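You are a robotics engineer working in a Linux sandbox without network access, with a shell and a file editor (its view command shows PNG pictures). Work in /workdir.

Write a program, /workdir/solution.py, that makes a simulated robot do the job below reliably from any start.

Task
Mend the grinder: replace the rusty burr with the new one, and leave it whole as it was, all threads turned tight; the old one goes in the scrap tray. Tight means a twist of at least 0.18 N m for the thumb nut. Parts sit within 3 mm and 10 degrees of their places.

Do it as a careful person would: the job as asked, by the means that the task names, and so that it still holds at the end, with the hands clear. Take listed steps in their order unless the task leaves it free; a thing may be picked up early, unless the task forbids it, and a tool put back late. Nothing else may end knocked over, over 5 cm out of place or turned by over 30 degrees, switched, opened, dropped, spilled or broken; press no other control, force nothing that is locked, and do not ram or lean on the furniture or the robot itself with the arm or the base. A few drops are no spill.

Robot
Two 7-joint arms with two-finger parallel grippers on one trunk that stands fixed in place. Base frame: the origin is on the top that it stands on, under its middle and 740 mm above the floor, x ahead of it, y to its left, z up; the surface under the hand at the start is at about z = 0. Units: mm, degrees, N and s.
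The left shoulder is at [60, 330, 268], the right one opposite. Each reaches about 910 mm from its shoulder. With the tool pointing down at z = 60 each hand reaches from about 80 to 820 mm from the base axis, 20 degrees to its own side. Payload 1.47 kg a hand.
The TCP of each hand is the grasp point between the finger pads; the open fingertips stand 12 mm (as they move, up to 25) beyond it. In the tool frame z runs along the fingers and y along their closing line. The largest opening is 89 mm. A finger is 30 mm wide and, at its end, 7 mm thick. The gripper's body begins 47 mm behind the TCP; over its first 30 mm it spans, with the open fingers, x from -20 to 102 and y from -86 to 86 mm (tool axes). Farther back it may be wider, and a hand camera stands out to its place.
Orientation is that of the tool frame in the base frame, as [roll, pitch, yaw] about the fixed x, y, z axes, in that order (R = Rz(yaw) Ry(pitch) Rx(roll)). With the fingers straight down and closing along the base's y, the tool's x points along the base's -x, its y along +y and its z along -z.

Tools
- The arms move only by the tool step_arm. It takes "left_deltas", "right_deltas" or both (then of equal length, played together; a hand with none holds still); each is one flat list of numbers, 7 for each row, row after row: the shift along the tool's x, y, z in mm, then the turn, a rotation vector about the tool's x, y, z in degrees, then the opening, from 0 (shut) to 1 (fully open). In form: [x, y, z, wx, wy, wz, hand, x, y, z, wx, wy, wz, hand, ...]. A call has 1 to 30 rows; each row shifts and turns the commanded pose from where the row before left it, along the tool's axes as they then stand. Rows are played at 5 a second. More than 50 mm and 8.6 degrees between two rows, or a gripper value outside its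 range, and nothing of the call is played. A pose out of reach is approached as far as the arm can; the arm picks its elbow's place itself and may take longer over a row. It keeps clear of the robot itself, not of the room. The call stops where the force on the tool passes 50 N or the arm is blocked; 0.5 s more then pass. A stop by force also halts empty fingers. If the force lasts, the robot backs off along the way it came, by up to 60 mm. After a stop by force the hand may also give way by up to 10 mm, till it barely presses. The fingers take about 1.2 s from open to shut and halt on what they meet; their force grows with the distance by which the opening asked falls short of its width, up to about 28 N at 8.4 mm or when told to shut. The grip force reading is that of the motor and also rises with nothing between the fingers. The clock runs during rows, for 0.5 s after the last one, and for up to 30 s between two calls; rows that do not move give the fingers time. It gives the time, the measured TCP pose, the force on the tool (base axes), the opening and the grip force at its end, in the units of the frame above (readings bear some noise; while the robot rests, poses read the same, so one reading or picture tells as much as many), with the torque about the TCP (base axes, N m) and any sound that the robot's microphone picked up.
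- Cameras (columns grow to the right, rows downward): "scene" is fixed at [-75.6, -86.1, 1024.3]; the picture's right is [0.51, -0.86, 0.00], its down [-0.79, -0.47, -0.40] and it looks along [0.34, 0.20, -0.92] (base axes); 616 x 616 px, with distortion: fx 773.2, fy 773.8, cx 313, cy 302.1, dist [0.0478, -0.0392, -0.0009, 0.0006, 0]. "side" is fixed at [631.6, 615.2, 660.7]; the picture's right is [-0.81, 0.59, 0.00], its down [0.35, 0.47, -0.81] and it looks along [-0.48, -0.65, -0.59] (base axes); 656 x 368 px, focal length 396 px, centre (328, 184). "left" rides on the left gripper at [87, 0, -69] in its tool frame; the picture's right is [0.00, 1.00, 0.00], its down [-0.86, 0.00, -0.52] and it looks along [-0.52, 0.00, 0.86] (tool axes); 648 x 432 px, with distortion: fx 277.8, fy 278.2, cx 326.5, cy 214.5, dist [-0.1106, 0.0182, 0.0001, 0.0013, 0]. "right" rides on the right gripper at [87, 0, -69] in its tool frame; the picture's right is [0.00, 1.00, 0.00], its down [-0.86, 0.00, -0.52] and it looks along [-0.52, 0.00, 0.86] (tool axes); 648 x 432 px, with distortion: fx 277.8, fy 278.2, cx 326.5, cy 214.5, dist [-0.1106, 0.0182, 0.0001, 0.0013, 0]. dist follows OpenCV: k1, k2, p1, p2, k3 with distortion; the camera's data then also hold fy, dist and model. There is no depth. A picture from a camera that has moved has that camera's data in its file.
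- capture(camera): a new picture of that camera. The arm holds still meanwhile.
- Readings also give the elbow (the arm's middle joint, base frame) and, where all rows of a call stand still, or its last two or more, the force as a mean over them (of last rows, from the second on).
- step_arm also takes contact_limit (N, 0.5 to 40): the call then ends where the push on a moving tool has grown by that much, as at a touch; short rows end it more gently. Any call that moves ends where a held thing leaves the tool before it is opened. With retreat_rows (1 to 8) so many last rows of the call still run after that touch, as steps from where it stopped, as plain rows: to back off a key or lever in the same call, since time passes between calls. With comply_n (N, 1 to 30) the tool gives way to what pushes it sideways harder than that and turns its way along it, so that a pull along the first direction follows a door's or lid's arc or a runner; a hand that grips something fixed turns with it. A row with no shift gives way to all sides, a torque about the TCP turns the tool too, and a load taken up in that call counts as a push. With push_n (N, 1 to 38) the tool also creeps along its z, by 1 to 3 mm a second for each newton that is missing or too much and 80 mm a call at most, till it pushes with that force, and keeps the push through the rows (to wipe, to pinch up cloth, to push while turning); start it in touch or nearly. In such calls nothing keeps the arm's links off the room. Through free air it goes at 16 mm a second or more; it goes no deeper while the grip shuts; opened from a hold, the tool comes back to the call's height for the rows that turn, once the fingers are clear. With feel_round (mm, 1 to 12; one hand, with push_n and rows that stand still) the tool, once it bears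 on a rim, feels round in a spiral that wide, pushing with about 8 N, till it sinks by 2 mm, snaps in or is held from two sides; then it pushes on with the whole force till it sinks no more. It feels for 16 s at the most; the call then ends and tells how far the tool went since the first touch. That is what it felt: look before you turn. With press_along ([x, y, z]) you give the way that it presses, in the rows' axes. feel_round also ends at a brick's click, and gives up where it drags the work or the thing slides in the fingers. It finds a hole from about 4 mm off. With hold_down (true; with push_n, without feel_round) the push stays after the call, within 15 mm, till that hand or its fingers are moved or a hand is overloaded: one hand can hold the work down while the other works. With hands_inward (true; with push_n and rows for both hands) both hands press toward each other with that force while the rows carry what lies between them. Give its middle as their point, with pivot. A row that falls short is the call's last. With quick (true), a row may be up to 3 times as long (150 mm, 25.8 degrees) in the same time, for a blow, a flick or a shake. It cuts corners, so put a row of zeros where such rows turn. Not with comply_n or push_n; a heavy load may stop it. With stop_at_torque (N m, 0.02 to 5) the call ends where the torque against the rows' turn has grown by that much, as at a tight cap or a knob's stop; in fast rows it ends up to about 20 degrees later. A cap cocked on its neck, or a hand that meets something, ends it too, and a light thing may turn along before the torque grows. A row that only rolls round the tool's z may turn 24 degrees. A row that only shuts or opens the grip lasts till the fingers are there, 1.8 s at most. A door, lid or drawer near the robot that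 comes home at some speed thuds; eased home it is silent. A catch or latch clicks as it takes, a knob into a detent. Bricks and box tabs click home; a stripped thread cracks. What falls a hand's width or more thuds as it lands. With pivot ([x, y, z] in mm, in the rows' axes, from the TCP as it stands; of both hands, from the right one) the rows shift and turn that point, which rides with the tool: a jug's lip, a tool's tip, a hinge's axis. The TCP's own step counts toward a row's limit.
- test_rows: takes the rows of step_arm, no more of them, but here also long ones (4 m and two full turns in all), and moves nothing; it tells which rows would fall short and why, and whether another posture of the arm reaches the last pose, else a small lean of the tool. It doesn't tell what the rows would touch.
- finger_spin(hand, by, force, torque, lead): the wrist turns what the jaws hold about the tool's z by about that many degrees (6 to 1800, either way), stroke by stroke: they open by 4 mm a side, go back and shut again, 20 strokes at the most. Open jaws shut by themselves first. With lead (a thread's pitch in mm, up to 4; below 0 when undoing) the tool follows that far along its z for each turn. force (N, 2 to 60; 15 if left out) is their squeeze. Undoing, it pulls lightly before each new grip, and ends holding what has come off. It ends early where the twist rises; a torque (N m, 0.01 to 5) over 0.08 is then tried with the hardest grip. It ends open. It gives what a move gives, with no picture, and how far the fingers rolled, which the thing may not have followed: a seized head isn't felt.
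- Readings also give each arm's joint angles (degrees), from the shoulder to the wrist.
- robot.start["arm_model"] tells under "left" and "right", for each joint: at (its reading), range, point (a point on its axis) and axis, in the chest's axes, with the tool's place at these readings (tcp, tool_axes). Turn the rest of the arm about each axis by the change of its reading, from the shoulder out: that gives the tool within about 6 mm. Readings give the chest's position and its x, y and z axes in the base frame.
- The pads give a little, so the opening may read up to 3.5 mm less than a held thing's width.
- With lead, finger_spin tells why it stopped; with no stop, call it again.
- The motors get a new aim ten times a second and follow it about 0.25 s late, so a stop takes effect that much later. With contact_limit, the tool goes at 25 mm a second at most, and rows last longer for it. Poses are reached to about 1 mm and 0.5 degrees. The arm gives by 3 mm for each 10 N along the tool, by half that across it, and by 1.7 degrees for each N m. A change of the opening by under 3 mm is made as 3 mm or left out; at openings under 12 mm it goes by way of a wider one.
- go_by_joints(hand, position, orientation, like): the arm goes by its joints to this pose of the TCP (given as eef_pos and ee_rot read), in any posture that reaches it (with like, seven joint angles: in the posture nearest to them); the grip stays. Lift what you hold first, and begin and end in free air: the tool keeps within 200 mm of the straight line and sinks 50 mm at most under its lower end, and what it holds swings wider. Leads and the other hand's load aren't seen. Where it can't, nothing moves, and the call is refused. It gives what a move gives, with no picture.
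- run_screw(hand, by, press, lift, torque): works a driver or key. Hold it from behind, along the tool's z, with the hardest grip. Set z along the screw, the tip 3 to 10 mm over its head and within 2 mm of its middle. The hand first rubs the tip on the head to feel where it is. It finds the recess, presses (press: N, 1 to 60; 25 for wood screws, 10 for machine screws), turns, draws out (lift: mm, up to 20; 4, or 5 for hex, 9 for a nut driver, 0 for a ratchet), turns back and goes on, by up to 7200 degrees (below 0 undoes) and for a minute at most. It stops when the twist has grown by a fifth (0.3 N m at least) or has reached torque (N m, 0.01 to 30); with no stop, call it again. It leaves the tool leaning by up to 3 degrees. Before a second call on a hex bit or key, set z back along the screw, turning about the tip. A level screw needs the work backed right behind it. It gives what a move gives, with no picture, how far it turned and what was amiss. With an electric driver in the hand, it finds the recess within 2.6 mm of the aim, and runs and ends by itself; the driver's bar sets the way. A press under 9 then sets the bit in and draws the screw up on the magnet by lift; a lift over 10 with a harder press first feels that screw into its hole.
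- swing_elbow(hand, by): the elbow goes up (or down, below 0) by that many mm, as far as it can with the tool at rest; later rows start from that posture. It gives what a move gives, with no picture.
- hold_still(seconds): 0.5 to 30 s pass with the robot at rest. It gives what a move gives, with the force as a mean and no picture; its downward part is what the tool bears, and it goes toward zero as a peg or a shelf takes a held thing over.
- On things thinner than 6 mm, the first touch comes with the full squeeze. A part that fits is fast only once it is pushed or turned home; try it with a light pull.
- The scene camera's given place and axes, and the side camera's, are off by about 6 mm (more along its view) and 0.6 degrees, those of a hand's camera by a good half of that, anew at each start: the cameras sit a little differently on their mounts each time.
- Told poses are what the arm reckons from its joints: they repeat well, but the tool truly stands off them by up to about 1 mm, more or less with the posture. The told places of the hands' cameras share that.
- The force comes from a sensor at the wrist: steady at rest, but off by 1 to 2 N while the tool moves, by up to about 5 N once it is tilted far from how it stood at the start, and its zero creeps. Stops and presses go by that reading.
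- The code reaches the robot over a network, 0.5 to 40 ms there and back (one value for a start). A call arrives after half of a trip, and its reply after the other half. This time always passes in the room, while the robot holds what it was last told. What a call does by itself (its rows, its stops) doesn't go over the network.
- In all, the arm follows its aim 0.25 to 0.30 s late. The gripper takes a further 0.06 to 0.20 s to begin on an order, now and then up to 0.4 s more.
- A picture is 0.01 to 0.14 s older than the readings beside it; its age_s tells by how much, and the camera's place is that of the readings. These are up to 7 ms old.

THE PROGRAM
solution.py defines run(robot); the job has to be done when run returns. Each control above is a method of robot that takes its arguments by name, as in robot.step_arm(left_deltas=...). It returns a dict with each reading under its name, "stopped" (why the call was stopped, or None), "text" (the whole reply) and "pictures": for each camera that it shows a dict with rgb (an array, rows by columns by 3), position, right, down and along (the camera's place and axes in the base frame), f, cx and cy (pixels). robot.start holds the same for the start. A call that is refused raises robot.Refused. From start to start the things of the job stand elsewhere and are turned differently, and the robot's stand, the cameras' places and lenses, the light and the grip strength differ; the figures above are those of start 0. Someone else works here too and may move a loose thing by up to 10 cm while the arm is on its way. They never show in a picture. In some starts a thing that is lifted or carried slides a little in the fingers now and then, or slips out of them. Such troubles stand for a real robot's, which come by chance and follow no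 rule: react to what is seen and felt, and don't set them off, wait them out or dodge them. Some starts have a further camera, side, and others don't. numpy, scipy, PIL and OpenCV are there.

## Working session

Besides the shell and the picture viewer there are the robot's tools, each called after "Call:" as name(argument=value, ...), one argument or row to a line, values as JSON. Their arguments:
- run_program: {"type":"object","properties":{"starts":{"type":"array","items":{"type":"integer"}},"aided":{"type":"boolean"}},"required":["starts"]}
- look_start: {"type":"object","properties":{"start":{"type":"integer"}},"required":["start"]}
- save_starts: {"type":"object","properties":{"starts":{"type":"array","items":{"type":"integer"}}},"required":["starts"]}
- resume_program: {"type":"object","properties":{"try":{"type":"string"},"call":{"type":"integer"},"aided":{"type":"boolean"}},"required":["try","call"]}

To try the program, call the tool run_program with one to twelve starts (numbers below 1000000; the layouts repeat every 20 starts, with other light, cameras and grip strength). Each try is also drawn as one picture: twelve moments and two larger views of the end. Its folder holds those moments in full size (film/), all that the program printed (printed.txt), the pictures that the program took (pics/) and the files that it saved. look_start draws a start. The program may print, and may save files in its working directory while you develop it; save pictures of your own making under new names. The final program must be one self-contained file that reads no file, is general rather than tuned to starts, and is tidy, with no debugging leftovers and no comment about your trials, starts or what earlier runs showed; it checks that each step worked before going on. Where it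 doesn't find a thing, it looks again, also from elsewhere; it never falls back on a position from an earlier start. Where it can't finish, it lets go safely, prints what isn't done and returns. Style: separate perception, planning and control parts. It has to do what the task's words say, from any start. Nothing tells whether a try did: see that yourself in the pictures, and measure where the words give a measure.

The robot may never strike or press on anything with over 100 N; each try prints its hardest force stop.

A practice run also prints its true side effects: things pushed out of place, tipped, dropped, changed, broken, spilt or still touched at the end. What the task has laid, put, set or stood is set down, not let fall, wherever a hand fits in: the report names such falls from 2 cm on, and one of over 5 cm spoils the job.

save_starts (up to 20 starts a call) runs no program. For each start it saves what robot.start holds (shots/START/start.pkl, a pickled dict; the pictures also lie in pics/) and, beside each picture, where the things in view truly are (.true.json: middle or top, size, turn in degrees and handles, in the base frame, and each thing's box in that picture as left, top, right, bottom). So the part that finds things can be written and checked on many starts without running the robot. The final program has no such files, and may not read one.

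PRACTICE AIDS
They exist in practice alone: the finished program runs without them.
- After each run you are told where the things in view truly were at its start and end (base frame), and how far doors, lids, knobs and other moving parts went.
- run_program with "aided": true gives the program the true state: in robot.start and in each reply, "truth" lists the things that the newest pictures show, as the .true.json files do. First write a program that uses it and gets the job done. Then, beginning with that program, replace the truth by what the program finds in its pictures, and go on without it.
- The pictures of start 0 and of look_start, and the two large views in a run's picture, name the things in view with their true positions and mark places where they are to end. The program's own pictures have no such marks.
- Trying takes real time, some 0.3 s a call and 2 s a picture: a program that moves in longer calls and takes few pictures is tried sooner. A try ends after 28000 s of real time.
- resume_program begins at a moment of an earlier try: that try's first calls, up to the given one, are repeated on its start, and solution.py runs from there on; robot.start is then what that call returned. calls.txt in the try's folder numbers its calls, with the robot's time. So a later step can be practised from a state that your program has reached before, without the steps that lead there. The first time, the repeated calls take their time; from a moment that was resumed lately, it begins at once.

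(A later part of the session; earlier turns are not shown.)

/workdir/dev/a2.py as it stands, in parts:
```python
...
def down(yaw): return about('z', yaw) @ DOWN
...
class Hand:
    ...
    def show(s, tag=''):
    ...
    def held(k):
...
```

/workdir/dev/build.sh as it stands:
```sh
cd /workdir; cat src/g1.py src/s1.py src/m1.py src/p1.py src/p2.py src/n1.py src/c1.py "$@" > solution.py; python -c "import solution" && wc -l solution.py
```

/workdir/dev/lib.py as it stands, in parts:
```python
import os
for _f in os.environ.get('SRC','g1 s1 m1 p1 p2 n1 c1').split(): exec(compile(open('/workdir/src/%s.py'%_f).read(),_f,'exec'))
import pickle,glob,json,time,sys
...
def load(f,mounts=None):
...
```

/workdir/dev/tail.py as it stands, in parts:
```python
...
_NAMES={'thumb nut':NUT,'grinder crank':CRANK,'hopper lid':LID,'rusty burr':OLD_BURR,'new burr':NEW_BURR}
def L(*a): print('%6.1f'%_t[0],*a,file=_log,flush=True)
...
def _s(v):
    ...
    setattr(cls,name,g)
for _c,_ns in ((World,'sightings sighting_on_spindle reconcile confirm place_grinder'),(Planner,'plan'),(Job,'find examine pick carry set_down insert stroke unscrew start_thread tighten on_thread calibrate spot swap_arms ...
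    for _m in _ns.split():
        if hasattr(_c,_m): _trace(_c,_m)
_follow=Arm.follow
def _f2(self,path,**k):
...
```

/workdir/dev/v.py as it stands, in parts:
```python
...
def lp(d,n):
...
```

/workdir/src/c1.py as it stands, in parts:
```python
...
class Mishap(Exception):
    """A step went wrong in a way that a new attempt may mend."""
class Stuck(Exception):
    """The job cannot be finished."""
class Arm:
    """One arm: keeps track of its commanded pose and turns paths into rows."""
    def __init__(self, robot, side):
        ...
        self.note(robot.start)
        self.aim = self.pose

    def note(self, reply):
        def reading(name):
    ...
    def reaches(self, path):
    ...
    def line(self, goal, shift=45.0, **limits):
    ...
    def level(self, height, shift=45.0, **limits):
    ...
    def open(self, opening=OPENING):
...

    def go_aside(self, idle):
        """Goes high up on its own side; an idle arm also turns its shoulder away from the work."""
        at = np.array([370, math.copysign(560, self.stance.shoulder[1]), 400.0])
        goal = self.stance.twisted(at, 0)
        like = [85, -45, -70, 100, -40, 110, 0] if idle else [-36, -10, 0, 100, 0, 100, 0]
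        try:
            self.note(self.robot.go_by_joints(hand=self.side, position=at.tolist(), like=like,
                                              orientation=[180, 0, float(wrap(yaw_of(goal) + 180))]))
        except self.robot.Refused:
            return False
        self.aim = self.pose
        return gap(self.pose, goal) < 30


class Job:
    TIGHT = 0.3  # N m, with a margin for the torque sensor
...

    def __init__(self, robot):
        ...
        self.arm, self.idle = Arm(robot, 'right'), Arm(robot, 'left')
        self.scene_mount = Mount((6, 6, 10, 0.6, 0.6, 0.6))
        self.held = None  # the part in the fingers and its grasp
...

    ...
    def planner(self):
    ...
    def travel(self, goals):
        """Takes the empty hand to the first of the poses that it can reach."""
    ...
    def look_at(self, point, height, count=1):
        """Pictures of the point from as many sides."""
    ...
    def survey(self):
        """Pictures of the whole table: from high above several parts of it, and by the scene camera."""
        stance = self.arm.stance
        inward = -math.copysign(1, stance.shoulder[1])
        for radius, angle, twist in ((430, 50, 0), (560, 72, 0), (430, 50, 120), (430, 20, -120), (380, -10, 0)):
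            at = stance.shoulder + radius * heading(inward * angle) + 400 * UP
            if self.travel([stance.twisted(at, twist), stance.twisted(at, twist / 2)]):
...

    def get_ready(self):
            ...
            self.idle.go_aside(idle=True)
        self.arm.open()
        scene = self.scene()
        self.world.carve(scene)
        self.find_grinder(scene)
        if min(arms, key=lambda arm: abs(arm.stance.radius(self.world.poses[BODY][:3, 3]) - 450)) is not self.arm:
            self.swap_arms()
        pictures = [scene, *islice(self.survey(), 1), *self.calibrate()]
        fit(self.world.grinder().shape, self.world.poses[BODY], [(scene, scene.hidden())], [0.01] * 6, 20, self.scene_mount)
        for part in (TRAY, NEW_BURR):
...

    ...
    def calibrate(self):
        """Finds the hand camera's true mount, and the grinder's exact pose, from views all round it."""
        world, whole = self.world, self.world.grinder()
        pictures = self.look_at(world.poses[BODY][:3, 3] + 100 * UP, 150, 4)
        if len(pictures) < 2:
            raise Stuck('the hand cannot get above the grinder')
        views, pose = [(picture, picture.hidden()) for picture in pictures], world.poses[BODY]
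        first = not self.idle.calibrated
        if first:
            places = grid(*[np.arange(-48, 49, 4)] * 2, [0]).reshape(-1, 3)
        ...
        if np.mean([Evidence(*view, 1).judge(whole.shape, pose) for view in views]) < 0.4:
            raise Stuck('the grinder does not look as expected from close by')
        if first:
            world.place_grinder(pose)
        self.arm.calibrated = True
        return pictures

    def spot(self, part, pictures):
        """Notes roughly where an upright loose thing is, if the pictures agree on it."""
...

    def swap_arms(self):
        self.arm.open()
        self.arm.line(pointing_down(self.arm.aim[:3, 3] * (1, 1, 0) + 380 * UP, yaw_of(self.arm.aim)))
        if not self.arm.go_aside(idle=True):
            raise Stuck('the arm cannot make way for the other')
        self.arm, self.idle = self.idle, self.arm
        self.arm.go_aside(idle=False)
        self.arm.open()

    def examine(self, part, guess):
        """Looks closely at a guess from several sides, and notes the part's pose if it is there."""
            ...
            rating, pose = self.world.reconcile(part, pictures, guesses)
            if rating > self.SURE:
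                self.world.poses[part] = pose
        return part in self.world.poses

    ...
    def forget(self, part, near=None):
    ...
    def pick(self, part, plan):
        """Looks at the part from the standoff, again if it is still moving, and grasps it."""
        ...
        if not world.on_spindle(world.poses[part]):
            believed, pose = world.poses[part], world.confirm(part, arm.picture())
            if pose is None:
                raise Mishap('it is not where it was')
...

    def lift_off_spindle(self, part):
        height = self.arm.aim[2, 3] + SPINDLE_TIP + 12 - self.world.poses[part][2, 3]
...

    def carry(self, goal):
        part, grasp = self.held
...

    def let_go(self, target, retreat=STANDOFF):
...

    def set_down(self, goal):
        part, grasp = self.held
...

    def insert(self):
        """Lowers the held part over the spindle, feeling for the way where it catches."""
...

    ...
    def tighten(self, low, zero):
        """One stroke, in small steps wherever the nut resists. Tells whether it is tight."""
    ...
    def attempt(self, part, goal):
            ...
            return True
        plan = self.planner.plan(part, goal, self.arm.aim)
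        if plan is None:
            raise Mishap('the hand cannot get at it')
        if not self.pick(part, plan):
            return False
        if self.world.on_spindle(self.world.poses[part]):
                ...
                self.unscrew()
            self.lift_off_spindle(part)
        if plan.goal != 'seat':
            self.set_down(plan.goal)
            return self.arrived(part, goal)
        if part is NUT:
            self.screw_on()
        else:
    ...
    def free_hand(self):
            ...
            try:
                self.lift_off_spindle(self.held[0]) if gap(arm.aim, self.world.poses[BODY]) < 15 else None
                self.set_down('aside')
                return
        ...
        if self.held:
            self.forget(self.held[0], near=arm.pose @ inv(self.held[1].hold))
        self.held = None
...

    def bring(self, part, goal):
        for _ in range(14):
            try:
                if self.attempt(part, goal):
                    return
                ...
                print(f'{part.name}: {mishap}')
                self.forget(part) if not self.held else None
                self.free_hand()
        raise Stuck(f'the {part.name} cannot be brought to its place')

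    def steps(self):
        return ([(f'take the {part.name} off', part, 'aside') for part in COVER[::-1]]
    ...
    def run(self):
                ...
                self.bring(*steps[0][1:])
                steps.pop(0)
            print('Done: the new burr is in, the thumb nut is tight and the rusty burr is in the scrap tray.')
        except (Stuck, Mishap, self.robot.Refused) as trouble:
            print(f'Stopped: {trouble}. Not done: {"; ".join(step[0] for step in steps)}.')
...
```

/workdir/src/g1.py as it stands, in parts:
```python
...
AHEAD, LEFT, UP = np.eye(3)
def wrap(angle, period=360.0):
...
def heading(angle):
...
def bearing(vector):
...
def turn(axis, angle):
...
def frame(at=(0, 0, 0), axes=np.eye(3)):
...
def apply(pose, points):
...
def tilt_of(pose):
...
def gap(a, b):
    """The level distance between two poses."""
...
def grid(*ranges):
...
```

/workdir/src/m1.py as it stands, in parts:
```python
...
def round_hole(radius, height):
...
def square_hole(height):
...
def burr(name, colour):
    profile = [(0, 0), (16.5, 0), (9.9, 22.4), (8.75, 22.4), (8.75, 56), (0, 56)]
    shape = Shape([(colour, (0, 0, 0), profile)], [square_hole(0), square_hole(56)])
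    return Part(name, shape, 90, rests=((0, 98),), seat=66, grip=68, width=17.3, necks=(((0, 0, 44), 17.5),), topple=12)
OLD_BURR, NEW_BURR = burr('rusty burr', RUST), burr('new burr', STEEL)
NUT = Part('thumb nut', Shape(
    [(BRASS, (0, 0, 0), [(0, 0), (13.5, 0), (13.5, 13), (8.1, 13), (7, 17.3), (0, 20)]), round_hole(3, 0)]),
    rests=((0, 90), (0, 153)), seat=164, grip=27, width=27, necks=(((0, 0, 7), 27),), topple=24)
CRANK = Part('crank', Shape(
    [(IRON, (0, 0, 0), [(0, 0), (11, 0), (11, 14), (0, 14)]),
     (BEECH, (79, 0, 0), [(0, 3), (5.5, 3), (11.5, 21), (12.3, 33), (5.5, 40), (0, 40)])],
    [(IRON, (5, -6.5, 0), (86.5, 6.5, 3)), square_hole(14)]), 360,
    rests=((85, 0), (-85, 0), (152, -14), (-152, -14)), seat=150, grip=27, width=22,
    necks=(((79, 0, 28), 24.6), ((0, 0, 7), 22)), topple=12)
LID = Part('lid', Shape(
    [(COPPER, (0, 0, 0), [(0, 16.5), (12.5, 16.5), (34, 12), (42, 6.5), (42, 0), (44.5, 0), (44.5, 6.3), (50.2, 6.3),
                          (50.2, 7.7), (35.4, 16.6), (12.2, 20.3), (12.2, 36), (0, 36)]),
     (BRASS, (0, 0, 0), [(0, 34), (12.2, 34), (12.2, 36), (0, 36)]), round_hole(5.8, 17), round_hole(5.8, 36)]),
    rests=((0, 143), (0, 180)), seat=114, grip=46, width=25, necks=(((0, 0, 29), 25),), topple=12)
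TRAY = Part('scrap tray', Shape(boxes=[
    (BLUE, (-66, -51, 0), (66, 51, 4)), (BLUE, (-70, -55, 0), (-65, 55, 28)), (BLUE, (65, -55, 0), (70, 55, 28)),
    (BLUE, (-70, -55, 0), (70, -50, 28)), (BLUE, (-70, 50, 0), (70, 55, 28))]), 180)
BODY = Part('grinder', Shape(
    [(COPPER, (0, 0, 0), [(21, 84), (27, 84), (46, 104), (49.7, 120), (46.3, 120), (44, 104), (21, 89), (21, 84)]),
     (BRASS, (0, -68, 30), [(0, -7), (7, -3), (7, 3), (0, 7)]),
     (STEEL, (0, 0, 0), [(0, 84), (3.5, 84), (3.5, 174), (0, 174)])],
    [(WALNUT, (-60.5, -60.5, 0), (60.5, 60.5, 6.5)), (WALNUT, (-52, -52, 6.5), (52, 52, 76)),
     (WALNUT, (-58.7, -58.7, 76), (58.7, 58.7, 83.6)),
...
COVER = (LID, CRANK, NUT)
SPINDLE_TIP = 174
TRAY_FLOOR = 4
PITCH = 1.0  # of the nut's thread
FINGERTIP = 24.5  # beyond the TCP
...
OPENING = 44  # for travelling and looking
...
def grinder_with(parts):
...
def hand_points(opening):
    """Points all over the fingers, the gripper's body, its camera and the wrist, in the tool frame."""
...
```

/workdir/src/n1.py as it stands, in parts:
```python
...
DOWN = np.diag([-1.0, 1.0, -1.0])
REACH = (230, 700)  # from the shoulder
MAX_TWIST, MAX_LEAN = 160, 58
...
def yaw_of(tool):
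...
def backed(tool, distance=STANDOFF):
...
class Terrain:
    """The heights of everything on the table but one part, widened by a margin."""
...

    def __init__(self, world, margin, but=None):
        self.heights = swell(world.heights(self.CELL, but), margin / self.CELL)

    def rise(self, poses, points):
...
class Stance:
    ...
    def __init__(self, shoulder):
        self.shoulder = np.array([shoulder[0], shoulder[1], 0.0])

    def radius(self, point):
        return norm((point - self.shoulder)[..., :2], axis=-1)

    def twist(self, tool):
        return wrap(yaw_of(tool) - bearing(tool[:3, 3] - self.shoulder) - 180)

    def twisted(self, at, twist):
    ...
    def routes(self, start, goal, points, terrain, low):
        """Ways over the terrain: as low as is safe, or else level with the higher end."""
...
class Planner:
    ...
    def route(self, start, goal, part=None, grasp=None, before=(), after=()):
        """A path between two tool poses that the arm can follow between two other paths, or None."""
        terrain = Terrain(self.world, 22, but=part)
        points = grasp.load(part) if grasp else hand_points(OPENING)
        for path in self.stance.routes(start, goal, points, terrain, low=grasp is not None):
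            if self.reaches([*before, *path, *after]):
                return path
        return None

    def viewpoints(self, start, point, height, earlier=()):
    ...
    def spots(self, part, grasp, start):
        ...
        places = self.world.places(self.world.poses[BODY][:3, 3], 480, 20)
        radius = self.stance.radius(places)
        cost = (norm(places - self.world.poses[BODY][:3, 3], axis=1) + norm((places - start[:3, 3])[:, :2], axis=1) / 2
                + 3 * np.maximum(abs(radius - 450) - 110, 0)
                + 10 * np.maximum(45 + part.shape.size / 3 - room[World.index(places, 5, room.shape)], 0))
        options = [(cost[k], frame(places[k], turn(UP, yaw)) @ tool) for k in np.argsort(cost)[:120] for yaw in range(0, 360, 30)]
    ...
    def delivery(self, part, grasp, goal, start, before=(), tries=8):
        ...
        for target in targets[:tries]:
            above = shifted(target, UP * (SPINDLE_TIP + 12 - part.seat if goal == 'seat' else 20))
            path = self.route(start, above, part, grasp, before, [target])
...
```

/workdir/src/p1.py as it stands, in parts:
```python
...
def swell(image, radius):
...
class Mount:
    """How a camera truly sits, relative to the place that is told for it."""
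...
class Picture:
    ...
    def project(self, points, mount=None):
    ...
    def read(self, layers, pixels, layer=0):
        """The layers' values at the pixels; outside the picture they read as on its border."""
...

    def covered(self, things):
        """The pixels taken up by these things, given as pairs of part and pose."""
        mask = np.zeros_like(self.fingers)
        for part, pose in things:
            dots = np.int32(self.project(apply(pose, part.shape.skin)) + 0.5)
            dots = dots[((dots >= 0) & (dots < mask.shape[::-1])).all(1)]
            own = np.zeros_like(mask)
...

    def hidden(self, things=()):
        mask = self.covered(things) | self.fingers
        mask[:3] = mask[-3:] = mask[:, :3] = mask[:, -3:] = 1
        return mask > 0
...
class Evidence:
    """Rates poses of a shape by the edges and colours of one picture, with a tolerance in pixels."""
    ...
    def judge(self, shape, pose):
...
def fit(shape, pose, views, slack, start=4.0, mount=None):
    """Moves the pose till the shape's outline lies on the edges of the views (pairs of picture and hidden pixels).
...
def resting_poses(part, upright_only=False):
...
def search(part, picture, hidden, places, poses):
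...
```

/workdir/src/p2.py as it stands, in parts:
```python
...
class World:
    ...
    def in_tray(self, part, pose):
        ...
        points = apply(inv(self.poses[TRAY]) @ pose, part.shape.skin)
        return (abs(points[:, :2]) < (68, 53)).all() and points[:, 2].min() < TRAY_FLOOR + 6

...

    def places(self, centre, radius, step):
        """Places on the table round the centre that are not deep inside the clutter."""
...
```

```bash
cd /workdir && python - <<'EOF'
def sub(f,a,b,n=1):
    s=open('src/'+f+'.py').read(); assert s.count(a)>=1,(f,a); open('src/'+f+'.py','w').write(s.replace(a,b) if n==0 else s.replace(a,b,n))
# masks with depth
sub('p1','''    def covered(self, things):
        """The pixels taken up by these things, given as pairs of part and pose."""
        mask = np.zeros_like(self.fingers)
        for part, pose in things:
            dots = np.int32(self.project(apply(pose, part.shape.skin)) + 0.5)
''','''    def covered(self, things, depth):
        """The pixels taken up by these things (pairs of part and pose), as far as they are nearer than depth."""
        mask = np.zeros_like(self.fingers)
        for part, pose in things:
            points = apply(pose, part.shape.skin)
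            dots = np.int32(self.project(points[norm(points - self.eye, axis=1) < depth]) + 0.5)
''')
sub('p1','''    def hidden(self, things=()):
        mask = self.covered(things) | self.fingers
''','''    def hidden(self, things=(), depth=np.inf):
        mask = self.covered(things, depth) | self.fingers
''')
s=open('src/p2.py').read()
i=s.index('    def places(')
s=s[:i]+'''    def places(self, centre, radius, step, breadth=50):
        """Places on the table, or in the tray, round the centre, but not in clutter of more than that breadth."""
        offsets = grid(*[np.arange(-radius, radius + 1, step)] * 2, [0]).reshape(-1, 3)
        places = np.multiply(centre, (1, 1, 0)) + offsets[norm(offsets, axis=1) <= radius]
        deep = ndimage.minimum_filter(self.clutter(), int(breadth / self.CELL) | 1, mode='nearest') > 0
        return places[~deep[self.index(places, self.CELL, deep.shape)]]

    def hidden(self, part, picture, pose=None):
        """The pixels in which other things would hide the part, anywhere on the table or at this pose."""
        others = [(thing, at) for thing, at in self.things(part) if thing is not TRAY]
        if pose is None:
            return picture.hidden(others)
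        if self.over_grinder(part, pose):
            return picture.hidden()
        return picture.hidden(others, norm(apply(pose, part.shape.middle) - picture.eye))

    def sightings(self, part, picture, centre, radius, upright_only=False):
        """Rated poses of the part on the table round the centre, best first."""
        places = self.places(centre, radius, 2.5 + part.shape.size / 60, part.shape.size + 20)
        if TRAY in self.poses and part is not TRAY:
            places[:, 2] = TRAY_FLOOR * (abs(apply(inv(self.poses[TRAY]), places)[:, :2]) < TRAY_INSIDE).all(1)
        return search(part, picture, self.hidden(part, picture), places, resting_poses(part, upright_only))

    def sighting_on_spindle(self, part, picture):
        """The best rated pose of the part anywhere along the spindle."""
        hidden, best = picture.hidden(), (0, self.seat(part))
        evidence = Evidence(picture, hidden, 1)
        for rise, yaw in product(np.arange(0, SPINDLE_TIP + 2 - part.seat, 6), range(0, part.period or 1, 90)):
            pose = self.seat(part) @ frame(rise * UP, turn(UP, yaw))
            pose = fit(part.shape, pose, [(picture, hidden)], (1, 1, 2, 2, 2, 8 if part.period else 0.01))
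            best = max(best, (evidence.judge(part.shape, pose) - rise / 2000, pose), key=lambda s: s[0])
        return best

    def reconcile(self, part, pictures, guesses):
        """The rating and pose that suit all the pictures best, starting from each of the guesses."""
        views = [(picture, self.hidden(part, picture, guesses[0])) for picture in pictures]
        evidence = [Evidence(*view, 1) for view in views]
        poses = [fit(part.shape, pose, views, slack) for pose in guesses
                 for slack in (rest_slack(part, pose), (6, 6, 6, 10, 10, 15))]
        ratings = [np.mean([e.judge(part.shape, pose) for e in evidence]) - 0.02 * (k % 2) for k, pose in enumerate(poses)]
        return max(zip(ratings, poses), key=lambda s: s[0])

    def confirm(self, part, picture):
        """The part's exact pose if the picture shows it close to where it is believed to be, else None."""
        believed = self.poses[part]
        hidden = self.hidden(part, picture, believed)
        pose = fit(part.shape, believed, [(picture, hidden)], rest_slack(part, believed), start=8)
        if part.period == 90 and tilt_of(pose) < 10:
            pose = square_up(pose, picture, 2 * part.shape.middle[2])
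        return pose if Evidence(picture, hidden, 1).judge(part.shape, pose) > 0.36 else None

    def follow_moves(self, picture, but):
        """Notes the new places of loose things that the picture shows to have been moved. Tells whether there are any."""
        moved = False
        for part, pose in self.things(but):
            if part is BODY or self.over_grinder(part, pose):
                continue
            pixels = picture.project(apply(pose, part.shape.skin[:200]))
            if picture.read(self.hidden(part, picture, pose), pixels).mean() > 0.6:
                continue
            seen = self.confirm(part, picture)
            if seen is None:
                sightings = self.sightings(part, picture, pose[:3, 3], 130, tilt_of(pose) < 10)
                seen = next((at for rating, at in sightings if rating > (0.25 if part is TRAY else 0.5)), pose)
            if gap(seen, pose) > 8:
                self.poses[part], moved = seen, True
        return moved

    def block(self, point):
        """Notes that something stands on the table there."""
        self.solid[norm((self.cells - point)[..., 0, :2], axis=-1) < 40, :4] = True
'''
s=s.replace("(abs(points[:, :2]) < (68, 53)).all()","(abs(points[:, :2]) < np.add(TRAY_INSIDE, 3)).all()")
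open('src/p2.py','w').write(s)
sub('m1','TRAY_FLOOR = 4\n','TRAY_FLOOR, TRAY_INSIDE = 4, (65, 50)\nLOOSE_HEIGHT = 60  # of the tallest loose thing, wherever it may have been moved to\n')
# planner
sub('n1','''    def __init__(self, world, margin, but=None):
        self.heights = swell(world.heights(self.CELL, but), margin / self.CELL)
''','''    def __init__(self, world, margin, but=None, least=0):
        self.heights = np.maximum(swell(world.heights(self.CELL, but), margin / self.CELL), least)
''')
sub('n1','''        terrain = Terrain(self.world, 22, but=part)
        points = grasp.load(part) if grasp else hand_points(OPENING)
        for path in self.stance.routes(start, goal, points, terrain, low=grasp is not None):
            if self.reaches([*before, *path, *after]):
                return path
        return None
''','''        terrain = Terrain(self.world, 22, but=part, least=LOOSE_HEIGHT)
        points = grasp.load(part) if grasp else hand_points(OPENING)
        for low in (True,) if grasp else (False, True):
            for path in self.stance.routes(start, goal, points, terrain, low):
                if self.reaches([*before, *path, *after]):
                    return path
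        return None
''')
sub('n1','''        radius = self.stance.radius(places)
        cost = (norm(places - self.world.poses[BODY][:3, 3], axis=1) + norm((places - start[:3, 3])[:, :2], axis=1) / 2
                + 3 * np.maximum(abs(radius - 450) - 110, 0)
''','''        awkward = np.max([abs(self.stance.radius(places * (1, side, 1)) - 440) - 130 for side in (1, -1)]
                         + [160 - places[:, 0], 0 * places[:, 0]], axis=0)
        cost = (norm(places - self.world.poses[BODY][:3, 3], axis=1) + norm((places - start[:3, 3])[:, :2], axis=1) / 4
                + 5 * awkward
''')
sub('n1',"SPINDLE_TIP + 12 - part.seat if goal == 'seat' else 20))","SPINDLE_TIP + 12 - part.seat if goal == 'seat' else LOOSE_HEIGHT + 12))")
sub('n1',"REACH = (230, 700)","REACH = (180, 700)")
# control
sub('c1','''        self.aim = self.pose
        return gap(self.pose, goal) < 30
''','''        self.aim = goal if gap(self.pose, goal) < 5 else self.pose
        return gap(self.pose, goal) < 30
''')
s=open('src/c1.py').read()
i=s.index('    def lift_off_spindle'); j=s.index('    def carry(')
s=s[:i]+'''    def held_pose(self):
        return self.arm.pose @ inv(self.held[1].hold)

    def lift_off_spindle(self):
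        self.arm.level(self.arm.aim[2, 3] + max(SPINDLE_TIP + 12 - self.held_pose()[2, 3], 1), 12)

'''+s[j:]
i=s.index('    def set_down('); j=s.index('    def insert(')
s=s[:i]+'''    def lower(self, goal):
        """Carries the held part to its goal and lowers it till it touches down. Gives the tool's pose there."""
        (part, _), arm, world = self.held, self.arm, self.world
        for _ in range(5):
            target = self.carry(goal)
            world.poses[part] = self.held_pose()
            if world.follow_moves(arm.picture(), but=part):
                continue
            if arm.level(target[2, 3] + 14, 15, contact_limit=5):
                arm.level(target[2, 3] - 8, 2.5, contact_limit=3)
                return target
            if goal == 'aside':
                world.block(world.poses[part][:3, 3])
            arm.level(target[2, 3] + LOOSE_HEIGHT)
        raise Mishap('its place is not free')

    def set_down(self, goal):
        part, world = self.held[0], self.world
        self.let_go(self.lower(goal))
        world.poses[part] = settled(part, world.poses[part])
        picture = self.arm.picture()
        pose = world.confirm(part, picture)
        if pose is None or not same_pose(part, pose, world.poses[part], 15, 25):
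            raise Mishap('it did not stay where it was set down')
        world.poses[part] = pose
        world.follow_moves(picture, but=part)

'''+s[j:]
s=s.replace("self.lift_off_spindle(part)","self.lift_off_spindle()")
s=s.replace("                self.lift_off_spindle(self.held[0]) if gap(arm.aim, self.world.poses[BODY]) < 15 else None\n","                if gap(arm.aim, self.world.poses[BODY]) < 15:\n                    self.lift_off_spindle()\n")
s=s.replace("near=arm.pose @ inv(self.held[1].hold))","near=self.held_pose())")
s=s.replace("                self.forget(part) if not self.held else None\n","                if not self.held:\n                    self.forget(part)\n")
open('src/c1.py','w').write(s)
sub('c1','''            believed, pose = world.poses[part], world.confirm(part, arm.picture())
''','''            picture = arm.picture()
            believed, pose = world.poses[part], world.confirm(part, picture)
            world.follow_moves(picture, but=part)
''')
s=open('dev/tail.py').read()
s=s.replace("confirm place_grinder","place_grinder follow_moves block").replace("carry set_down","carry lower set_down")
s=s.replace("_follow=Arm.follow","""_judge=Evidence.judge; _lastj=[0]
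def _j2(self,*a): _lastj[0]=_judge(self,*a); return _lastj[0]
Evidence.judge=_j2
_conf=World.confirm
def _c2(self,part,pic):
    b=self.poses[part]; r=_conf(self,part,pic); t=[_T.get(n) for n,p in _NAMES.items() if p is part]
    e='' if r is None or not t or not t[0] else 'true-seen %s yaw %s tilt %s'%((np.array(t[0]['centre'])-apply(r,part.shape.middle)).round(1),t[0]['yaw'],t[0]['tilt'])
    L('confirm',part.name,_s(pic),_s(b),'->',_s(r),'%.2f'%_lastj[0],e); return r
World.confirm=_c2
_follow=Arm.follow""")
open('dev/tail.py','w').write(s)
EOF
cat > dev/show.sh <<'EOF'
# show.sh RUNPREFIX [from-time] [to-time]: compact log
grep -v test: /workdir/runs/$1*/log.txt | grep -v '   f' | grep -v 'on_thread\|picture\|follow_moves.*False\|tighten.*False\|go_by_joints.*None' | awk -v a=${2:-0} -v b=${3:-99999} '$1+0>=a && $1+0<=b' | sed 's/ cpu[0-9.]*//; s/-0\.0/0/g; s/\.0 / /g' | cut -c1-${W:-190}
EOF
bash dev/build.sh dev/tail.py
```

```text
1611 solution.py
```

Call:
run_program(
  starts=[20,21],
  aided=true,
)

```text
start 20: the program ran to its end; ended at 436 s after 335 calls; force stops 0; side effects: none; picture: runs/025_start20/film.png
truly, at the start (base frame, mm): new burr middle [150.0, -14.0, 28.0], turned 39.0 degrees; hopper lid middle [270.0, 120.0, 132.0], turned -90.0 degrees; grinder crank middle [270.0, 79.0, 170.0], turned -90.0 degrees; thumb nut middle [270.0, 120.0, 174.0], turned -90.0 degrees; scrap tray top [251.0, -123.0, 4.0], turned 88.0 degrees; grinder leaflet middle [534.0, 61.0, 133.0], turned -101.0 degrees; scrap tray middle [251.0, -123.0, 14.0], turned 88.0 degrees; grounds drawer middle [255.0, 120.0, 24.0], slid to 0.0 (shut 0.0, open 60.0)
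truly, at the end (base frame, mm): new burr middle [270.0, 120.0, 94.0], turned 0.0 degrees; hopper lid middle [269.0, 120.0, 132.0], turned -90.0 degrees; grinder crank middle [268.0, 80.0, 170.0], turned -93.0 degrees; thumb nut middle [270.0, 120.0, 174.0], turned -92.0 degrees; rusty burr middle [251.0, -118.0, 32.0], turned -122.0 degrees; scrap tray top [251.0, -123.0, 4.0], turned 88.0 degrees; grounds drawer middle [255.0, 120.0, 24.0], slid to 0.0 (shut 0.0, open 60.0); grinder leaflet middle [534.0, 61.0, 133.0], turned -101.0 degrees; scrap tray middle [251.0, -123.0, 14.0], turned 88.0 degrees
truly, parts that move: grounds drawer slides from 0 (shut) to 60 (open) mm: 0 at the start, 0 to 0 on the way, 0 at the end
Done: the new burr is in, the thumb nut is tight and the rusty burr is in the scrap tray.
t 436 real 463 cpu 23 pics 20 tests 90

start 21: the program ran to its end; ended at 466 s after 363 calls; force stops 0; side effects: none; picture: runs/025_start21/film.png
truly, at the start (base frame, mm): new burr middle [200.0, -36.0, 28.0], turned 90.0 degrees; hopper lid middle [170.0, 120.0, 132.0], turned -90.0 degrees; grinder crank middle [170.0, 79.0, 170.0], turned -90.0 degrees; thumb nut middle [170.0, 120.0, 174.0], turned -90.0 degrees; scrap tray top [220.0, -190.0, 4.0], turned -90.0 degrees; grinder leaflet middle [488.0, 35.0, 133.0], turned -100.0 degrees; scrap tray middle [220.0, -190.0, 14.0], turned -90.0 degrees; grounds drawer middle [155.0, 120.0, 24.0], slid to 0.0 (shut 0.0, open 60.0)
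truly, at the end (base frame, mm): new burr middle [170.0, 120.0, 94.0], turned 89.0 degrees; hopper lid middle [169.0, 120.0, 132.0], turned 149.0 degrees; grinder crank middle [167.0, 80.0, 170.0], turned -94.0 degrees; thumb nut middle [170.0, 120.0, 174.0], turned -159.0 degrees; scrap tray top [220.0, -190.0, 4.0], turned -90.0 degrees; grounds drawer middle [155.0, 120.0, 24.0], slid to 0.0 (shut 0.0, open 60.0); grinder leaflet middle [488.0, 35.0, 133.0], turned -100.0 degrees; clay dish middle [560.0, 650.0, 19.0], turned -90.0 degrees
truly, parts that move: grounds drawer slides from 0 (shut) to 60 (open) mm: 0 at the start, 0 to 0 on the way, 0 at the end
thumb nut: it slipped from the fingers
lid: it slipped from the fingers
Done: the new burr is in, the thumb nut is tight and the rusty burr is in the scrap tray.
t 466 real 476 cpu 32 pics 29 tests 103
```

View /workdir/runs/025_start21/film.png

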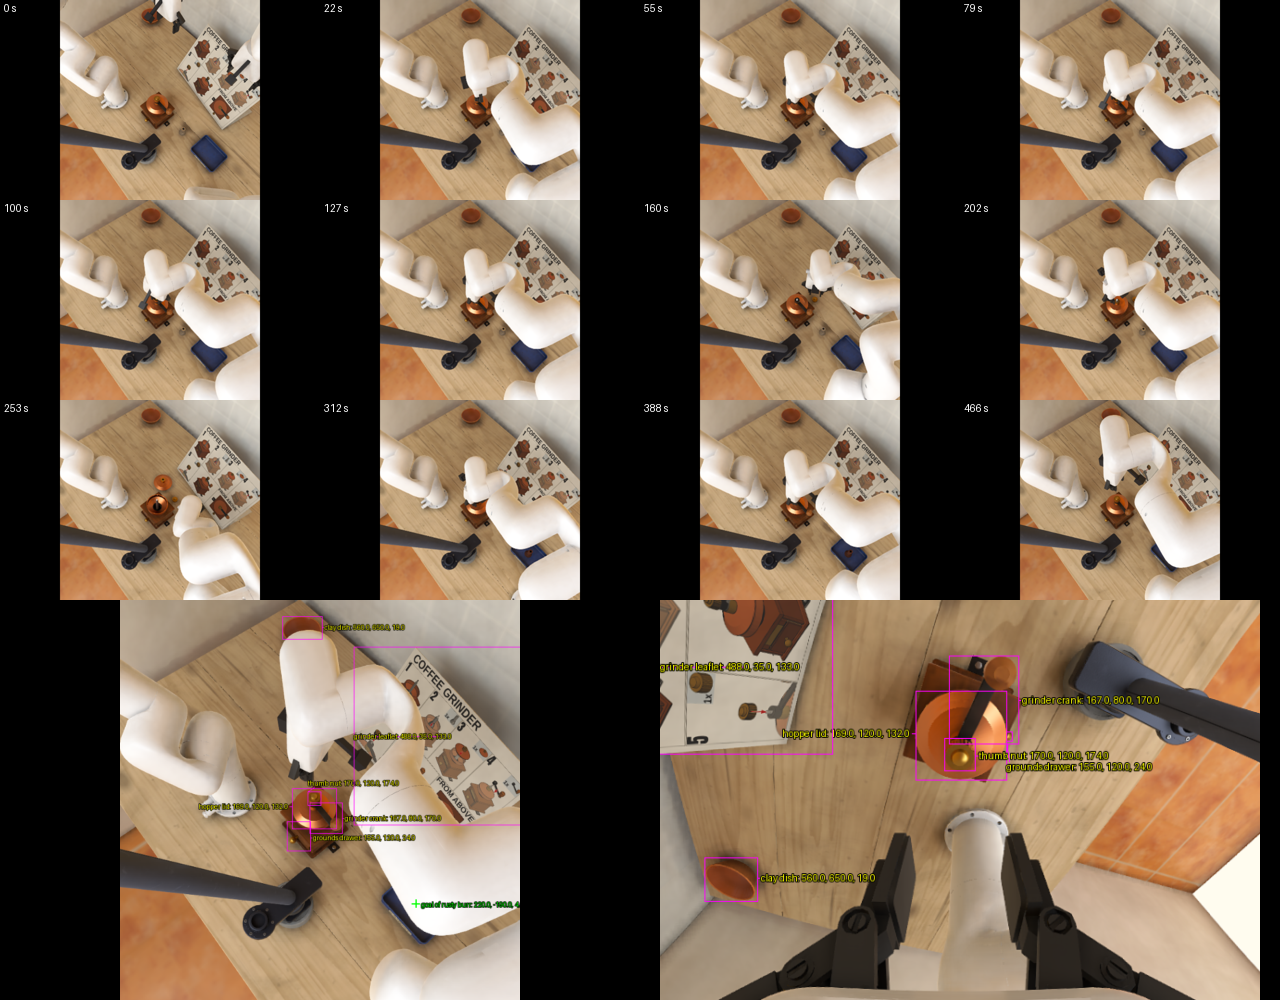

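```bash
cd /workdir && bash dev/show.sh 025_start21 | grep -v 'sightings \(scrap\|new\).* 520' | grep -v 'carry\|lower' | cut -c1-170
```

```text
  30 place_grinder [169.2 119.8 0 y-90 t0] -> None
  30 calibrate -> (pic3 pic4 pic5)
  30 spot scrap tray (pic1 pic2 pic3) -> None
  30 spot new burr (pic1 pic2 pic3) -> None
  30 plan thumb nut aside [166.4 114.8 250 y127 t180] -> Plan(aside hold[0 0 27 y45 l0] n3)
  49.6 pick thumb nut Plan(aside hold[0 0 27 y45 l0] n3) -> True
  49.6 stroke -> (-150 120)
 142.5 unscrew -> None
 150.8 confirm scrap tray pic7 [222 -183.7 0 y89 t0] -> [222.7 -184 0 y90 t0] 0.50 
 150.8 confirm new burr pic7 [197.7 -34.8 1 y86 t0] -> [202.8 -30.6 1 y90 t0] 0.42 true-seen [-2.8 -5.4 -1. ] yaw 90 tilt 0
 152.1 set_down aside RAISED Mishap('it slipped from the fingers')
 155 free_hand -> None
 158.1 sightings thumb nut pic8 [289.8 119.5   0. ] 250 -> ((0.90 [288.1 118.5 1 y0 t0]) (0.64 [292.3 123.4 13.9 y-126 t89]) (0.60 [286 115.7 13.7 y48 t89]))
 174.6 sightings thumb nut pic9 [288.1 118.5  10.7] 45 -> ((0.84 [288.9 118.8 1 y0 t0]) (0.59 [290.3 116.3 13.8 y78 t90]) (0.54 [282.9 120.2 13.7 y1 t89]))
 174.6 sightings thumb nut pic10 [288.1 118.5  10.7] 45 -> ((0.87 [288.5 118.4 1 y0 t0]) (0.63 [286.8 119.9 13.8 y-66 t90]) (0.59 [288.7 120.2 13.7 y-92 t90]))
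 174.6 sightings thumb nut pic11 [288.1 118.5  10.7] 45 -> ((0.70 [288.2 118.8 1 y0 t0]) (0.54 [288.2 114.9 13.7 y118 t89]) (0.51 [290.9 121.7 14 y24 t90]))
 174.6 reconcile thumb nut (pic9 pic10 pic11) ([288.9 118.8 1 y0 t0] [290.3 116.3 13.8 y78 t90] [282.9 120.2 13.7 y1 t89]) -> (0.79 [288.5 118.6 1 y0 t0])
 174.6 examine thumb nut [288.1 118.5 1 y0 t0] -> True
 174.6 find thumb nut -> None
 174.6 plan crank aside [288.1 118.5 146.5 y163 t180] -> Plan(aside hold[0 0 27 y0 l0] n13)
 184.8 pick crank Plan(aside hold[0 0 27 y0 l0] n13) -> True
 188.2 confirm new burr pic12 [197.7 -34.8 1 y86 t0] -> [202.1 -32.3 1 y89 t0] 0.77 true-seen [-2.1 -3.7 -1. ] yaw 90 tilt 0
 188.2 confirm thumb nut pic12 [288.5 118.6 1 y0 t0] -> None 0.19 
 188.2 sightings thumb nut pic12 [288.5 118.6   1. ] 130 True -> ((0.74 [289 116.9 1 y0 t0]) (0.10 [189.9 61.8 1 y-0 t0]) (0.10 [227.6 74.1 1 y0 t0]))
 197.4 confirm crank pic13 [289.2 20 0 y-90 t0] -> [289.6 20.6 0 y-90 t0] 0.87 true-seen [ 0.5 -1.4  0. ] yaw -90 tilt 0
 197.4 confirm scrap tray pic13 [222 -183.7 0 y89 t0] -> None 0.15 
 197.4 sightings scrap tray pic13 [ 222.  -183.7    0. ] 130 True -> ((0.13 [220.9 -121.4 0 y85 t0]) (0.12 [245 -243.2 0 y179 t0]) (0.11 [257 -123.7 0 y89 t0]))
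 197.4 confirm new burr pic13 [197.7 -34.8 1 y86 t0] -> None 0.34 
 197.4 sightings new burr pic13 [197.7 -34.8   1. ] 130 True -> ((0.35 [202 -33 1 y85 t0]) (0.28 [303.4 -107.1 1 y61 t0]) (0.23 [210.8 -20.3 1 y71 t0]))
 197.4 confirm thumb nut pic13 [288.5 118.6 1 y0 t0] -> None 0.18 
 197.4 sightings thumb nut pic13 [288.5 118.6   1. ] 130 True -> ((0.56 [289.1 117 1 y0 t0]) (0.10 [224.1 71 1 y0 t0]) (0.09 [234 118.1 1 y-0 t0]))
 197.4 set_down aside -> None
 197.4 plan lid aside [289.2 19.2 70.9 y90 t180] -> Plan(aside hold[0 0 46 y0 l0] n9)
 206.9 pick lid Plan(aside hold[0 0 46 y0 l0] n9) -> True
 219.8 confirm lid pic15 [309.2 239.8 0 y-120 t0] -> [308.5 240.2 0 y-120 t0] 0.74 true-seen [ 0.5 -0.2 -0.3] yaw -120 tilt 0
 219.8 confirm new burr pic15 [197.7 -34.8 1 y86 t0] -> None 0.29 
 219.8 sightings new burr pic15 [197.7 -34.8   1. ] 130 True -> ((0.35 [227.4 28.4 1 y73 t0]) (0.32 [244.7 68 1 y56 t0]) (0.26 [217.8 17.4 1 y85 t0]))
 219.8 set_down aside -> None
 219.8 plan rusty burr tray [308.9 239.3 90.9 y60 t180] -> Plan(tray hold[0 0 68 y0 l0] n10)
 229.1 pick rusty burr Plan(tray hold[0 0 68 y0 l0] n10) -> True
 234.8 confirm scrap tray pic16 [222 -183.7 0 y89 t0] -> [218.8 -191.8 0 y90 t0] 0.45 
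 234.8 confirm new burr pic16 [197.7 -34.8 1 y86 t0] -> None 0.10 
 234.8 sightings new burr pic16 [197.7 -34.8   1. ] 130 True -> ((0.40 [200.7 -39.9 1 y0 t0]) (0.21 [226.8 -111.6 1 y73 t0]) (0.12 [184 -21.6 1 y-0 t0]))
 234.8 follow_moves pic16 -> True
 236.2 confirm scrap tray pic17 [218.8 -191.8 0 y90 t0] -> [218.8 -195.6 0 y90 t0] 0.43 
 244.4 confirm rusty burr pic18 [218.8 -191.8 4 y-120 t0] -> [219.4 -191.3 4 y-119 t0] 0.86 true-seen [ 0.6  0.3 -0. ] yaw -120 tilt 0
 244.4 confirm scrap tray pic18 [218.8 -191.8 0 y90 t0] -> [218.8 -192.9 0 y91 t0] 0.47 
 244.4 set_down tray -> None
 244.4 plan new burr seat [219 -191.5 121.5 y60 t180] -> Plan(seat hold[0 0 68 y90 l0] n10)
 248.5 confirm new burr pic19 [197.7 -34.8 1 y86 t0] -> [200 -36.4 1 y91 t0] 0.60 true-seen [-0.   0.4 -1. ] yaw 90 tilt 0
 248.5 confirm rusty burr pic19 [219.4 -191.3 4 y-119 t0] -> [218.3 -187.9 4 y-119 t0] 0.90 true-seen [ 1.7 -3.1  0. ] yaw -120 tilt 0
 248.5 confirm crank pic19 [289.6 20.6 0 y-90 t0] -> [287.9 18.7 0 y-90 t0] 0.91 true-seen [2.1 0.5 0. ] yaw -90 tilt 0
 248.5 confirm scrap tray pic19 [218.8 -191.8 0 y90 t0] -> [219.4 -188.8 0 y90 t0] 0.39 
 248.5 confirm thumb nut pic19 [288.5 118.6 1 y0 t0] -> [287.3 115.1 1 y0 t0] 0.88 true-seen [ 1.7  3.9 -0.7] yaw 18 tilt 0
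 253 pick new burr Plan(seat hold[0 0 68 y90 l0] n10) -> True
 267.6 insert -> None
 267.6 plan lid seat [170.1 119.8 251.5 y-0 t180] -> Plan(seat hold[0 0 46 y-90 l0] n10)
 271.1 confirm lid pic20 [308.5 240.2 0 y-120 t0] -> [308.6 240.1 0 y-120 t0] 0.73 true-seen [ 0.4 -0.1 -0.3] yaw -120 tilt 0
 271.1 confirm thumb nut pic20 [288.5 118.6 1 y0 t0] -> [289 121.5 1 y0 t0] 0.77 true-seen [ 0.  -2.5 -0.7] yaw 18 tilt 0
 276.4 pick lid Plan(seat hold[0 0 46 y-90 l0] n10) -> True
 277.9 insert RAISED Mishap('it slipped from the fingers')
 280.6 free_hand -> None
 281.6 sightings lid pic21 [308.1 240.2   0. ] 250 -> ((0.83 [309.2 243.3 0 y-0 t0]) (0.55 [317 238.1 38.4 y-42 t151]) (0.51 [313.5 231.6 37.1 y-80 t145]))
 290.6 sightings lid pic22 [309.2 243.3  18.3] 45 -> ((0.83 [309.3 242.8 0 y0 t0]) (0.44 [321.9 231.9 35.3 y-54 t138]) (0.42 [323.5 234.8 35.1 y-26 t137]))
 290.6 sightings lid pic23 [309.2 243.3  18.3] 45 -> ((0.80 [309.2 242.3 0 y0 t0]) (0.41 [314.9 257.3 35 y76 t137]) (0.40 [312.8 254 36.8 y180 t176]))
 290.6 sightings lid pic24 [309.2 243.3  18.3] 45 -> ((0.79 [309.7 242.8 0 y0 t0]) (0.37 [294.2 248.6 34.9 y155 t137]) (0.35 [292.9 245.6 36 y-170 t141]))
 290.6 reconcile lid (pic22 pic23 pic24) ([309.3 242.8 0 y0 t0] [321.9 231.9 35.3 y-54 t138] [323.5 234.8 35.1 y-26 t137]) -> (0.81 [309.4 242.7 0 y0 t0])
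 290.6 examine lid [309.2 243.3 0 y-0 t0] -> True
 290.6 find lid -> None
 290.6 plan lid seat [309.2 243.3 161.6 y167 t180] -> Plan(seat hold[0 0 46 y0 l0] n4)
 296.1 confirm lid pic25 [309.4 242.7 0 y0 t0] -> [309.2 243.1 0 y0 t0] 0.76 true-seen [ 0.8 -0.1 -0.3] yaw -121 tilt 0
 296.1 confirm thumb nut pic25 [288.5 118.6 1 y0 t0] -> [287.7 122 1 y0 t0] 0.83 true-seen [ 1.3 -3.  -0.7] yaw 18 tilt 0
 302 pick lid Plan(seat hold[0 0 46 y0 l0] n4) -> True
 316.2 sighting_on_spindle lid pic26 -> (0.68 [168.3 119.6 114.5 y-90 t1])
 316.2 insert -> None
 316.2 plan crank seat [169.2 120.2 249.2 y90 t180] -> Plan(seat hold[0 0 27 y-0 l0] n9)
 320 confirm crank pic27 [289.6 20.6 0 y-90 t0] -> [289.3 20.6 0 y-90 t0] 0.87 true-seen [ 0.8 -1.4  0. ] yaw -90 tilt 0
 320 confirm thumb nut pic27 [288.5 118.6 1 y0 t0] -> [288.7 117 1 y0 t0] 0.65 true-seen [ 0.3  2.  -0.7] yaw 18 tilt 0
 326.4 pick crank Plan(seat hold[0 0 27 y-0 l0] n9) -> True
 336.2 sighting_on_spindle crank pic28 -> (0.56 [168.7 121 149.9 y-90 t2])
 336.2 insert -> None
 336.2 plan thumb nut seat [169.2 119.5 249.3 y90 t180] -> Plan(seat hold[0 0 27 y180 l0] n19)
 341.1 confirm thumb nut pic29 [288.5 118.6 1 y0 t0] -> [289.2 118.8 1 y0 t0] 0.78 true-seen [-0.2  0.2 -0.7] yaw 18 tilt 0
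 346 pick thumb nut Plan(seat hold[0 0 27 y180 l0] n19) -> True
 349 stroke -> (-150 120)
 372.8 start_thread -150 120 -> None
 460.5 tighten -150 0.00 -> True
 464.6 free_hand -> None
```

```bash
cd /workdir && cat > /tmp/x.py <<'EOF'
import sys; sys.path.insert(0,'/workdir/dev')
from v import *
TN={NUT:'thumb nut',CRANK:'grinder crank',LID:'hopper lid',NEW_BURR:'new burr'}
for d in ('runs/025_start21','runs/025_start20'):
  for use in ([3,4,5,6],[2,3,4,5,6]):
    ps=[lp(d,n)[0] for n in use]; m=Mount((3,3,6,.3,.3,.3))
    for p in ps: p.mount=m
    W=grinder_with(COVER); pose=lp(d,7)[1].poses[BODY]; V=[(p,p.hidden()) for p in ps]
    for st in (10,3): pose=fit(W.shape,pose,V,[10,10,.01,.01,.01,5],st,m)
    print(d,use,pose[:2,3].round(1),m.pose[:3,3].round(1),Rotation.from_matrix(m.pose[:3,:3]).as_rotvec(degrees=True).round(2))
    rows=[]
    for f in sorted(glob.glob(d+'/p*.pkl'))[6:]:
        p,w=lp(d,int(f[-7:-4])); p.mount=m
        for part,n in TN.items():
            if part not in w.poses or w.poses[part][2,3]>5 or n not in p.r['truth']: continue
            c=np.array(p.r['truth'][n]['centre'],float); s=w.confirm(part,p)
            if s is None: continue
            e=c-apply(s,part.shape.middle); T=p.r['tool']
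            if norm(e)<10: rows.append([*(T[:3,:3].T@(c-T[:3,3])),*(T[:3,:3].T@e)[:2]])
    r=np.array(rows); print(len(r),'rms',np.sqrt((r[:,3:]**2).mean(0)).round(2),'slope y',np.polyfit(r[:,1],r[:,4],1).round(3),'near',r[norm(r[:,:2],axis=1)<50,3:].mean(0).round(2))
EOF
python /tmp/x.py
```

```text
runs/025_start21 [3, 4, 5, 6] [169.2 119.8] [ 1.8 -2.4  0.8] [-0.14  0.29  0.14]
24 rms [1.76 2.17] slope y [ 0.017 -0.065] near [-0.5   0.16]
runs/025_start21 [2, 3, 4, 5, 6] [169.2 119.8] [ 2.5 -2.4  0.6] [-0.16  0.13  0.04]
24 rms [1.91 2.05] slope y [ 0.015 -0.064] near [-0.5  -0.02]
runs/025_start20 [3, 4, 5, 6] [269.6 120.2] [ 2.4 -2.6  6. ] [ 0.01 -0.04 -0.07]
19 rms [1.87 1.79] slope y [0.017 0.914] near [-0.59  0.86]
runs/025_start20 [2, 3, 4, 5, 6] [269.5 120.2] [ 2.8 -2.5  6. ] [ 0.05 -0.14 -0.11]
19 rms [1.82 1.52] slope y [0.014 0.805] near [-0.55  0.77]
```

```bash
cd /workdir && cat > dev/ed.py <<'EOF'
def sub(f,a,b,n=1):
    p='/workdir/src/'+f+'.py'; s=open(p).read(); assert s.count(a)>=1,(f,a); open(p,'w').write(s.replace(a,b) if n==0 else s.replace(a,b,n))
def cut(f,a,b,new):
    p='/workdir/src/'+f+'.py'; s=open(p).read(); i=s.index(a); j=s.index(b,i+1) if b else len(s); open(p,'w').write(s[:i]+new+s[j:])
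EOF
python - <<'EOF'
exec(open('/workdir/dev/ed.py').read())
sub('m1','[square_hole(0), square_hole(56)]','[square_hole(0.3), square_hole(56)]')
sub('m1','round_hole(3, 0)]','round_hole(3, 0.3)]')
cut('c1','    def go_aside(','class Job','''    def go_aside(self, idle):
        """Goes high up on its own side; an idle arm also turns its shoulder away from the work."""
        side = self.stance.side
        goal = self.stance.twisted(np.array([370, 560 * side, 400.0]), 0)
        like = [85 * side, -45, -70 * side, 100, -40 * side, 110, 0] if idle else [36 * side, -10, 0, 100, 0, 100, 0]
        try:
            self.note(self.robot.go_by_joints(hand=self.side, position=goal[:3, 3].tolist(), like=like,
                                              orientation=[180, 0, float(wrap(yaw_of(goal) + 180))]))
        except self.robot.Refused:
            return False
        self.aim = goal if gap(self.pose, goal) < 5 else self.pose
        return gap(self.pose, goal) < 30


''')
sub('n1','''        self.shoulder = np.array([shoulder[0], shoulder[1], 0.0])
''','''        self.shoulder = np.array([shoulder[0], shoulder[1], 0.0])
        self.side = 1 if shoulder[1] > 0 else -1

    def aloft(self, radius, inward, twist=0):
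        """A pose high over the table, at an angle inward from straight ahead of the shoulder."""
        return self.twisted(self.shoulder + radius * heading(-self.side * inward) + 400 * UP, twist)
''')
cut('c1','        stance = self.arm.stance\n        inward','                picture = self.arm.picture()','''        stance = self.arm.stance
        for radius, inward, twist in ((430, 50, 0), (560, 72, 0), (430, 50, 120), (430, 20, -120), (380, -10, 0)):
            if self.travel([stance.aloft(radius, inward, twist), stance.aloft(radius, inward, twist / 2)]):
''')
cut('c1','    def swap_arms(','    def examine(','''    def swap_arms(self):
        self.arm.open()
        if not (self.travel([self.arm.stance.aloft(400, 0)]) and self.arm.go_aside(idle=True)):
            raise Stuck('the arm cannot make way for the other')
        self.arm, self.idle = self.idle, self.arm
        self.arm.go_aside(idle=False)
        self.arm.open()

''')
sub('c1','''is not self.arm:
            self.swap_arms()
        pictures''','''is not self.arm:
            self.swap_arms()
        self.main = self.arm
        pictures''')
sub('c1',"        self.scene_mount = Mount(","        self.main = self.arm  # the other one only fetches what is out of its reach\n        self.scene_mount = Mount(")
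sub('c1','''        first = not self.idle.calibrated
''','''        first = self.arm is self.main
''')
sub('c1','''        pictures = self.look_at(world.poses[BODY][:3, 3] + 100 * UP, 150, 4)
        if len(pictures) < 2:
            raise Stuck(''','''        self.arm.calibrated = True
        pictures = self.look_at(world.poses[BODY][:3, 3] + 100 * UP, 150, 4)
        if len(pictures) < 2:
            raise Mishap(''')
sub('c1',"raise Stuck('the grinder does not look as expected from close by')","raise Mishap('the grinder does not look as expected from close by')")
sub('c1','''            world.place_grinder(pose)
        self.arm.calibrated = True
''','''            world.place_grinder(pose)
''')
sub('c1','''            if rating > self.SURE:
                self.world.poses[part] = pose
''','''            if not part.period and tilt_of(pose) < 10:
                pose = frame(pose[:3, 3], turn(UP, bearing(self.last_seen[part][:, 0])))
            if rating > self.SURE:
                self.world.poses[part] = pose
''')
sub('c1','''        plan = self.planner.plan(part, goal, self.arm.aim)
        if plan is None:
            raise Mishap('the hand cannot get at it')
        if not self.pick(part, plan):
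''','''        helping = self.arm is not self.main
        if not self.arm.calibrated:
            self.calibrate()
        plan = self.planner.plan(part, 'aside' if helping else goal, self.arm.aim)
        if plan is None:
            self.swap_arms()
            if helping:
                raise Mishap('neither hand can get at it')
            return False
        if not self.pick(part, plan):
''')
sub('c1','''            self.set_down(plan.goal)
            return self.arrived''','''            self.set_down(plan.goal)
            if helping:
                self.swap_arms()
            return self.arrived''')
sub('c1','''    def bring(self, part, goal):
''','''    def bring(self, part, goal):
        if self.arm is not self.main:
            self.swap_arms()
''')
sub('c1','''                steps.pop(0)
''','''                steps.pop(0)
            self.check_tray()
''')
sub('c1','''    def steps(self):''','''    def check_tray(self):
        """Makes sure that the rusty burr is still in the tray."""
        for picture in self.look_at(self.world.poses[TRAY][:3, 3], 170):
            self.world.follow_moves(picture, but=None)
            if self.world.confirm(OLD_BURR, picture) is None:
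                self.forget(OLD_BURR)
        self.bring(OLD_BURR, 'tray')

    def steps(self):''')
sub('c1','''        arm.open()
        arm.line(backed(arm.aim, 30), 10)
''','''        arm.open()
        if arm.reaches([backed(arm.aim, 30)]):
            arm.line(backed(arm.aim, 30), 10)
''')
s=open('/workdir/dev/tail.py').read()
s=s.replace("swap_arms free_hand","swap_arms free_hand check_tray")
open('/workdir/dev/tail.py','w').write(s)
EOF
bash dev/build.sh dev/tail.py
```

```text
1637 solution.py
```

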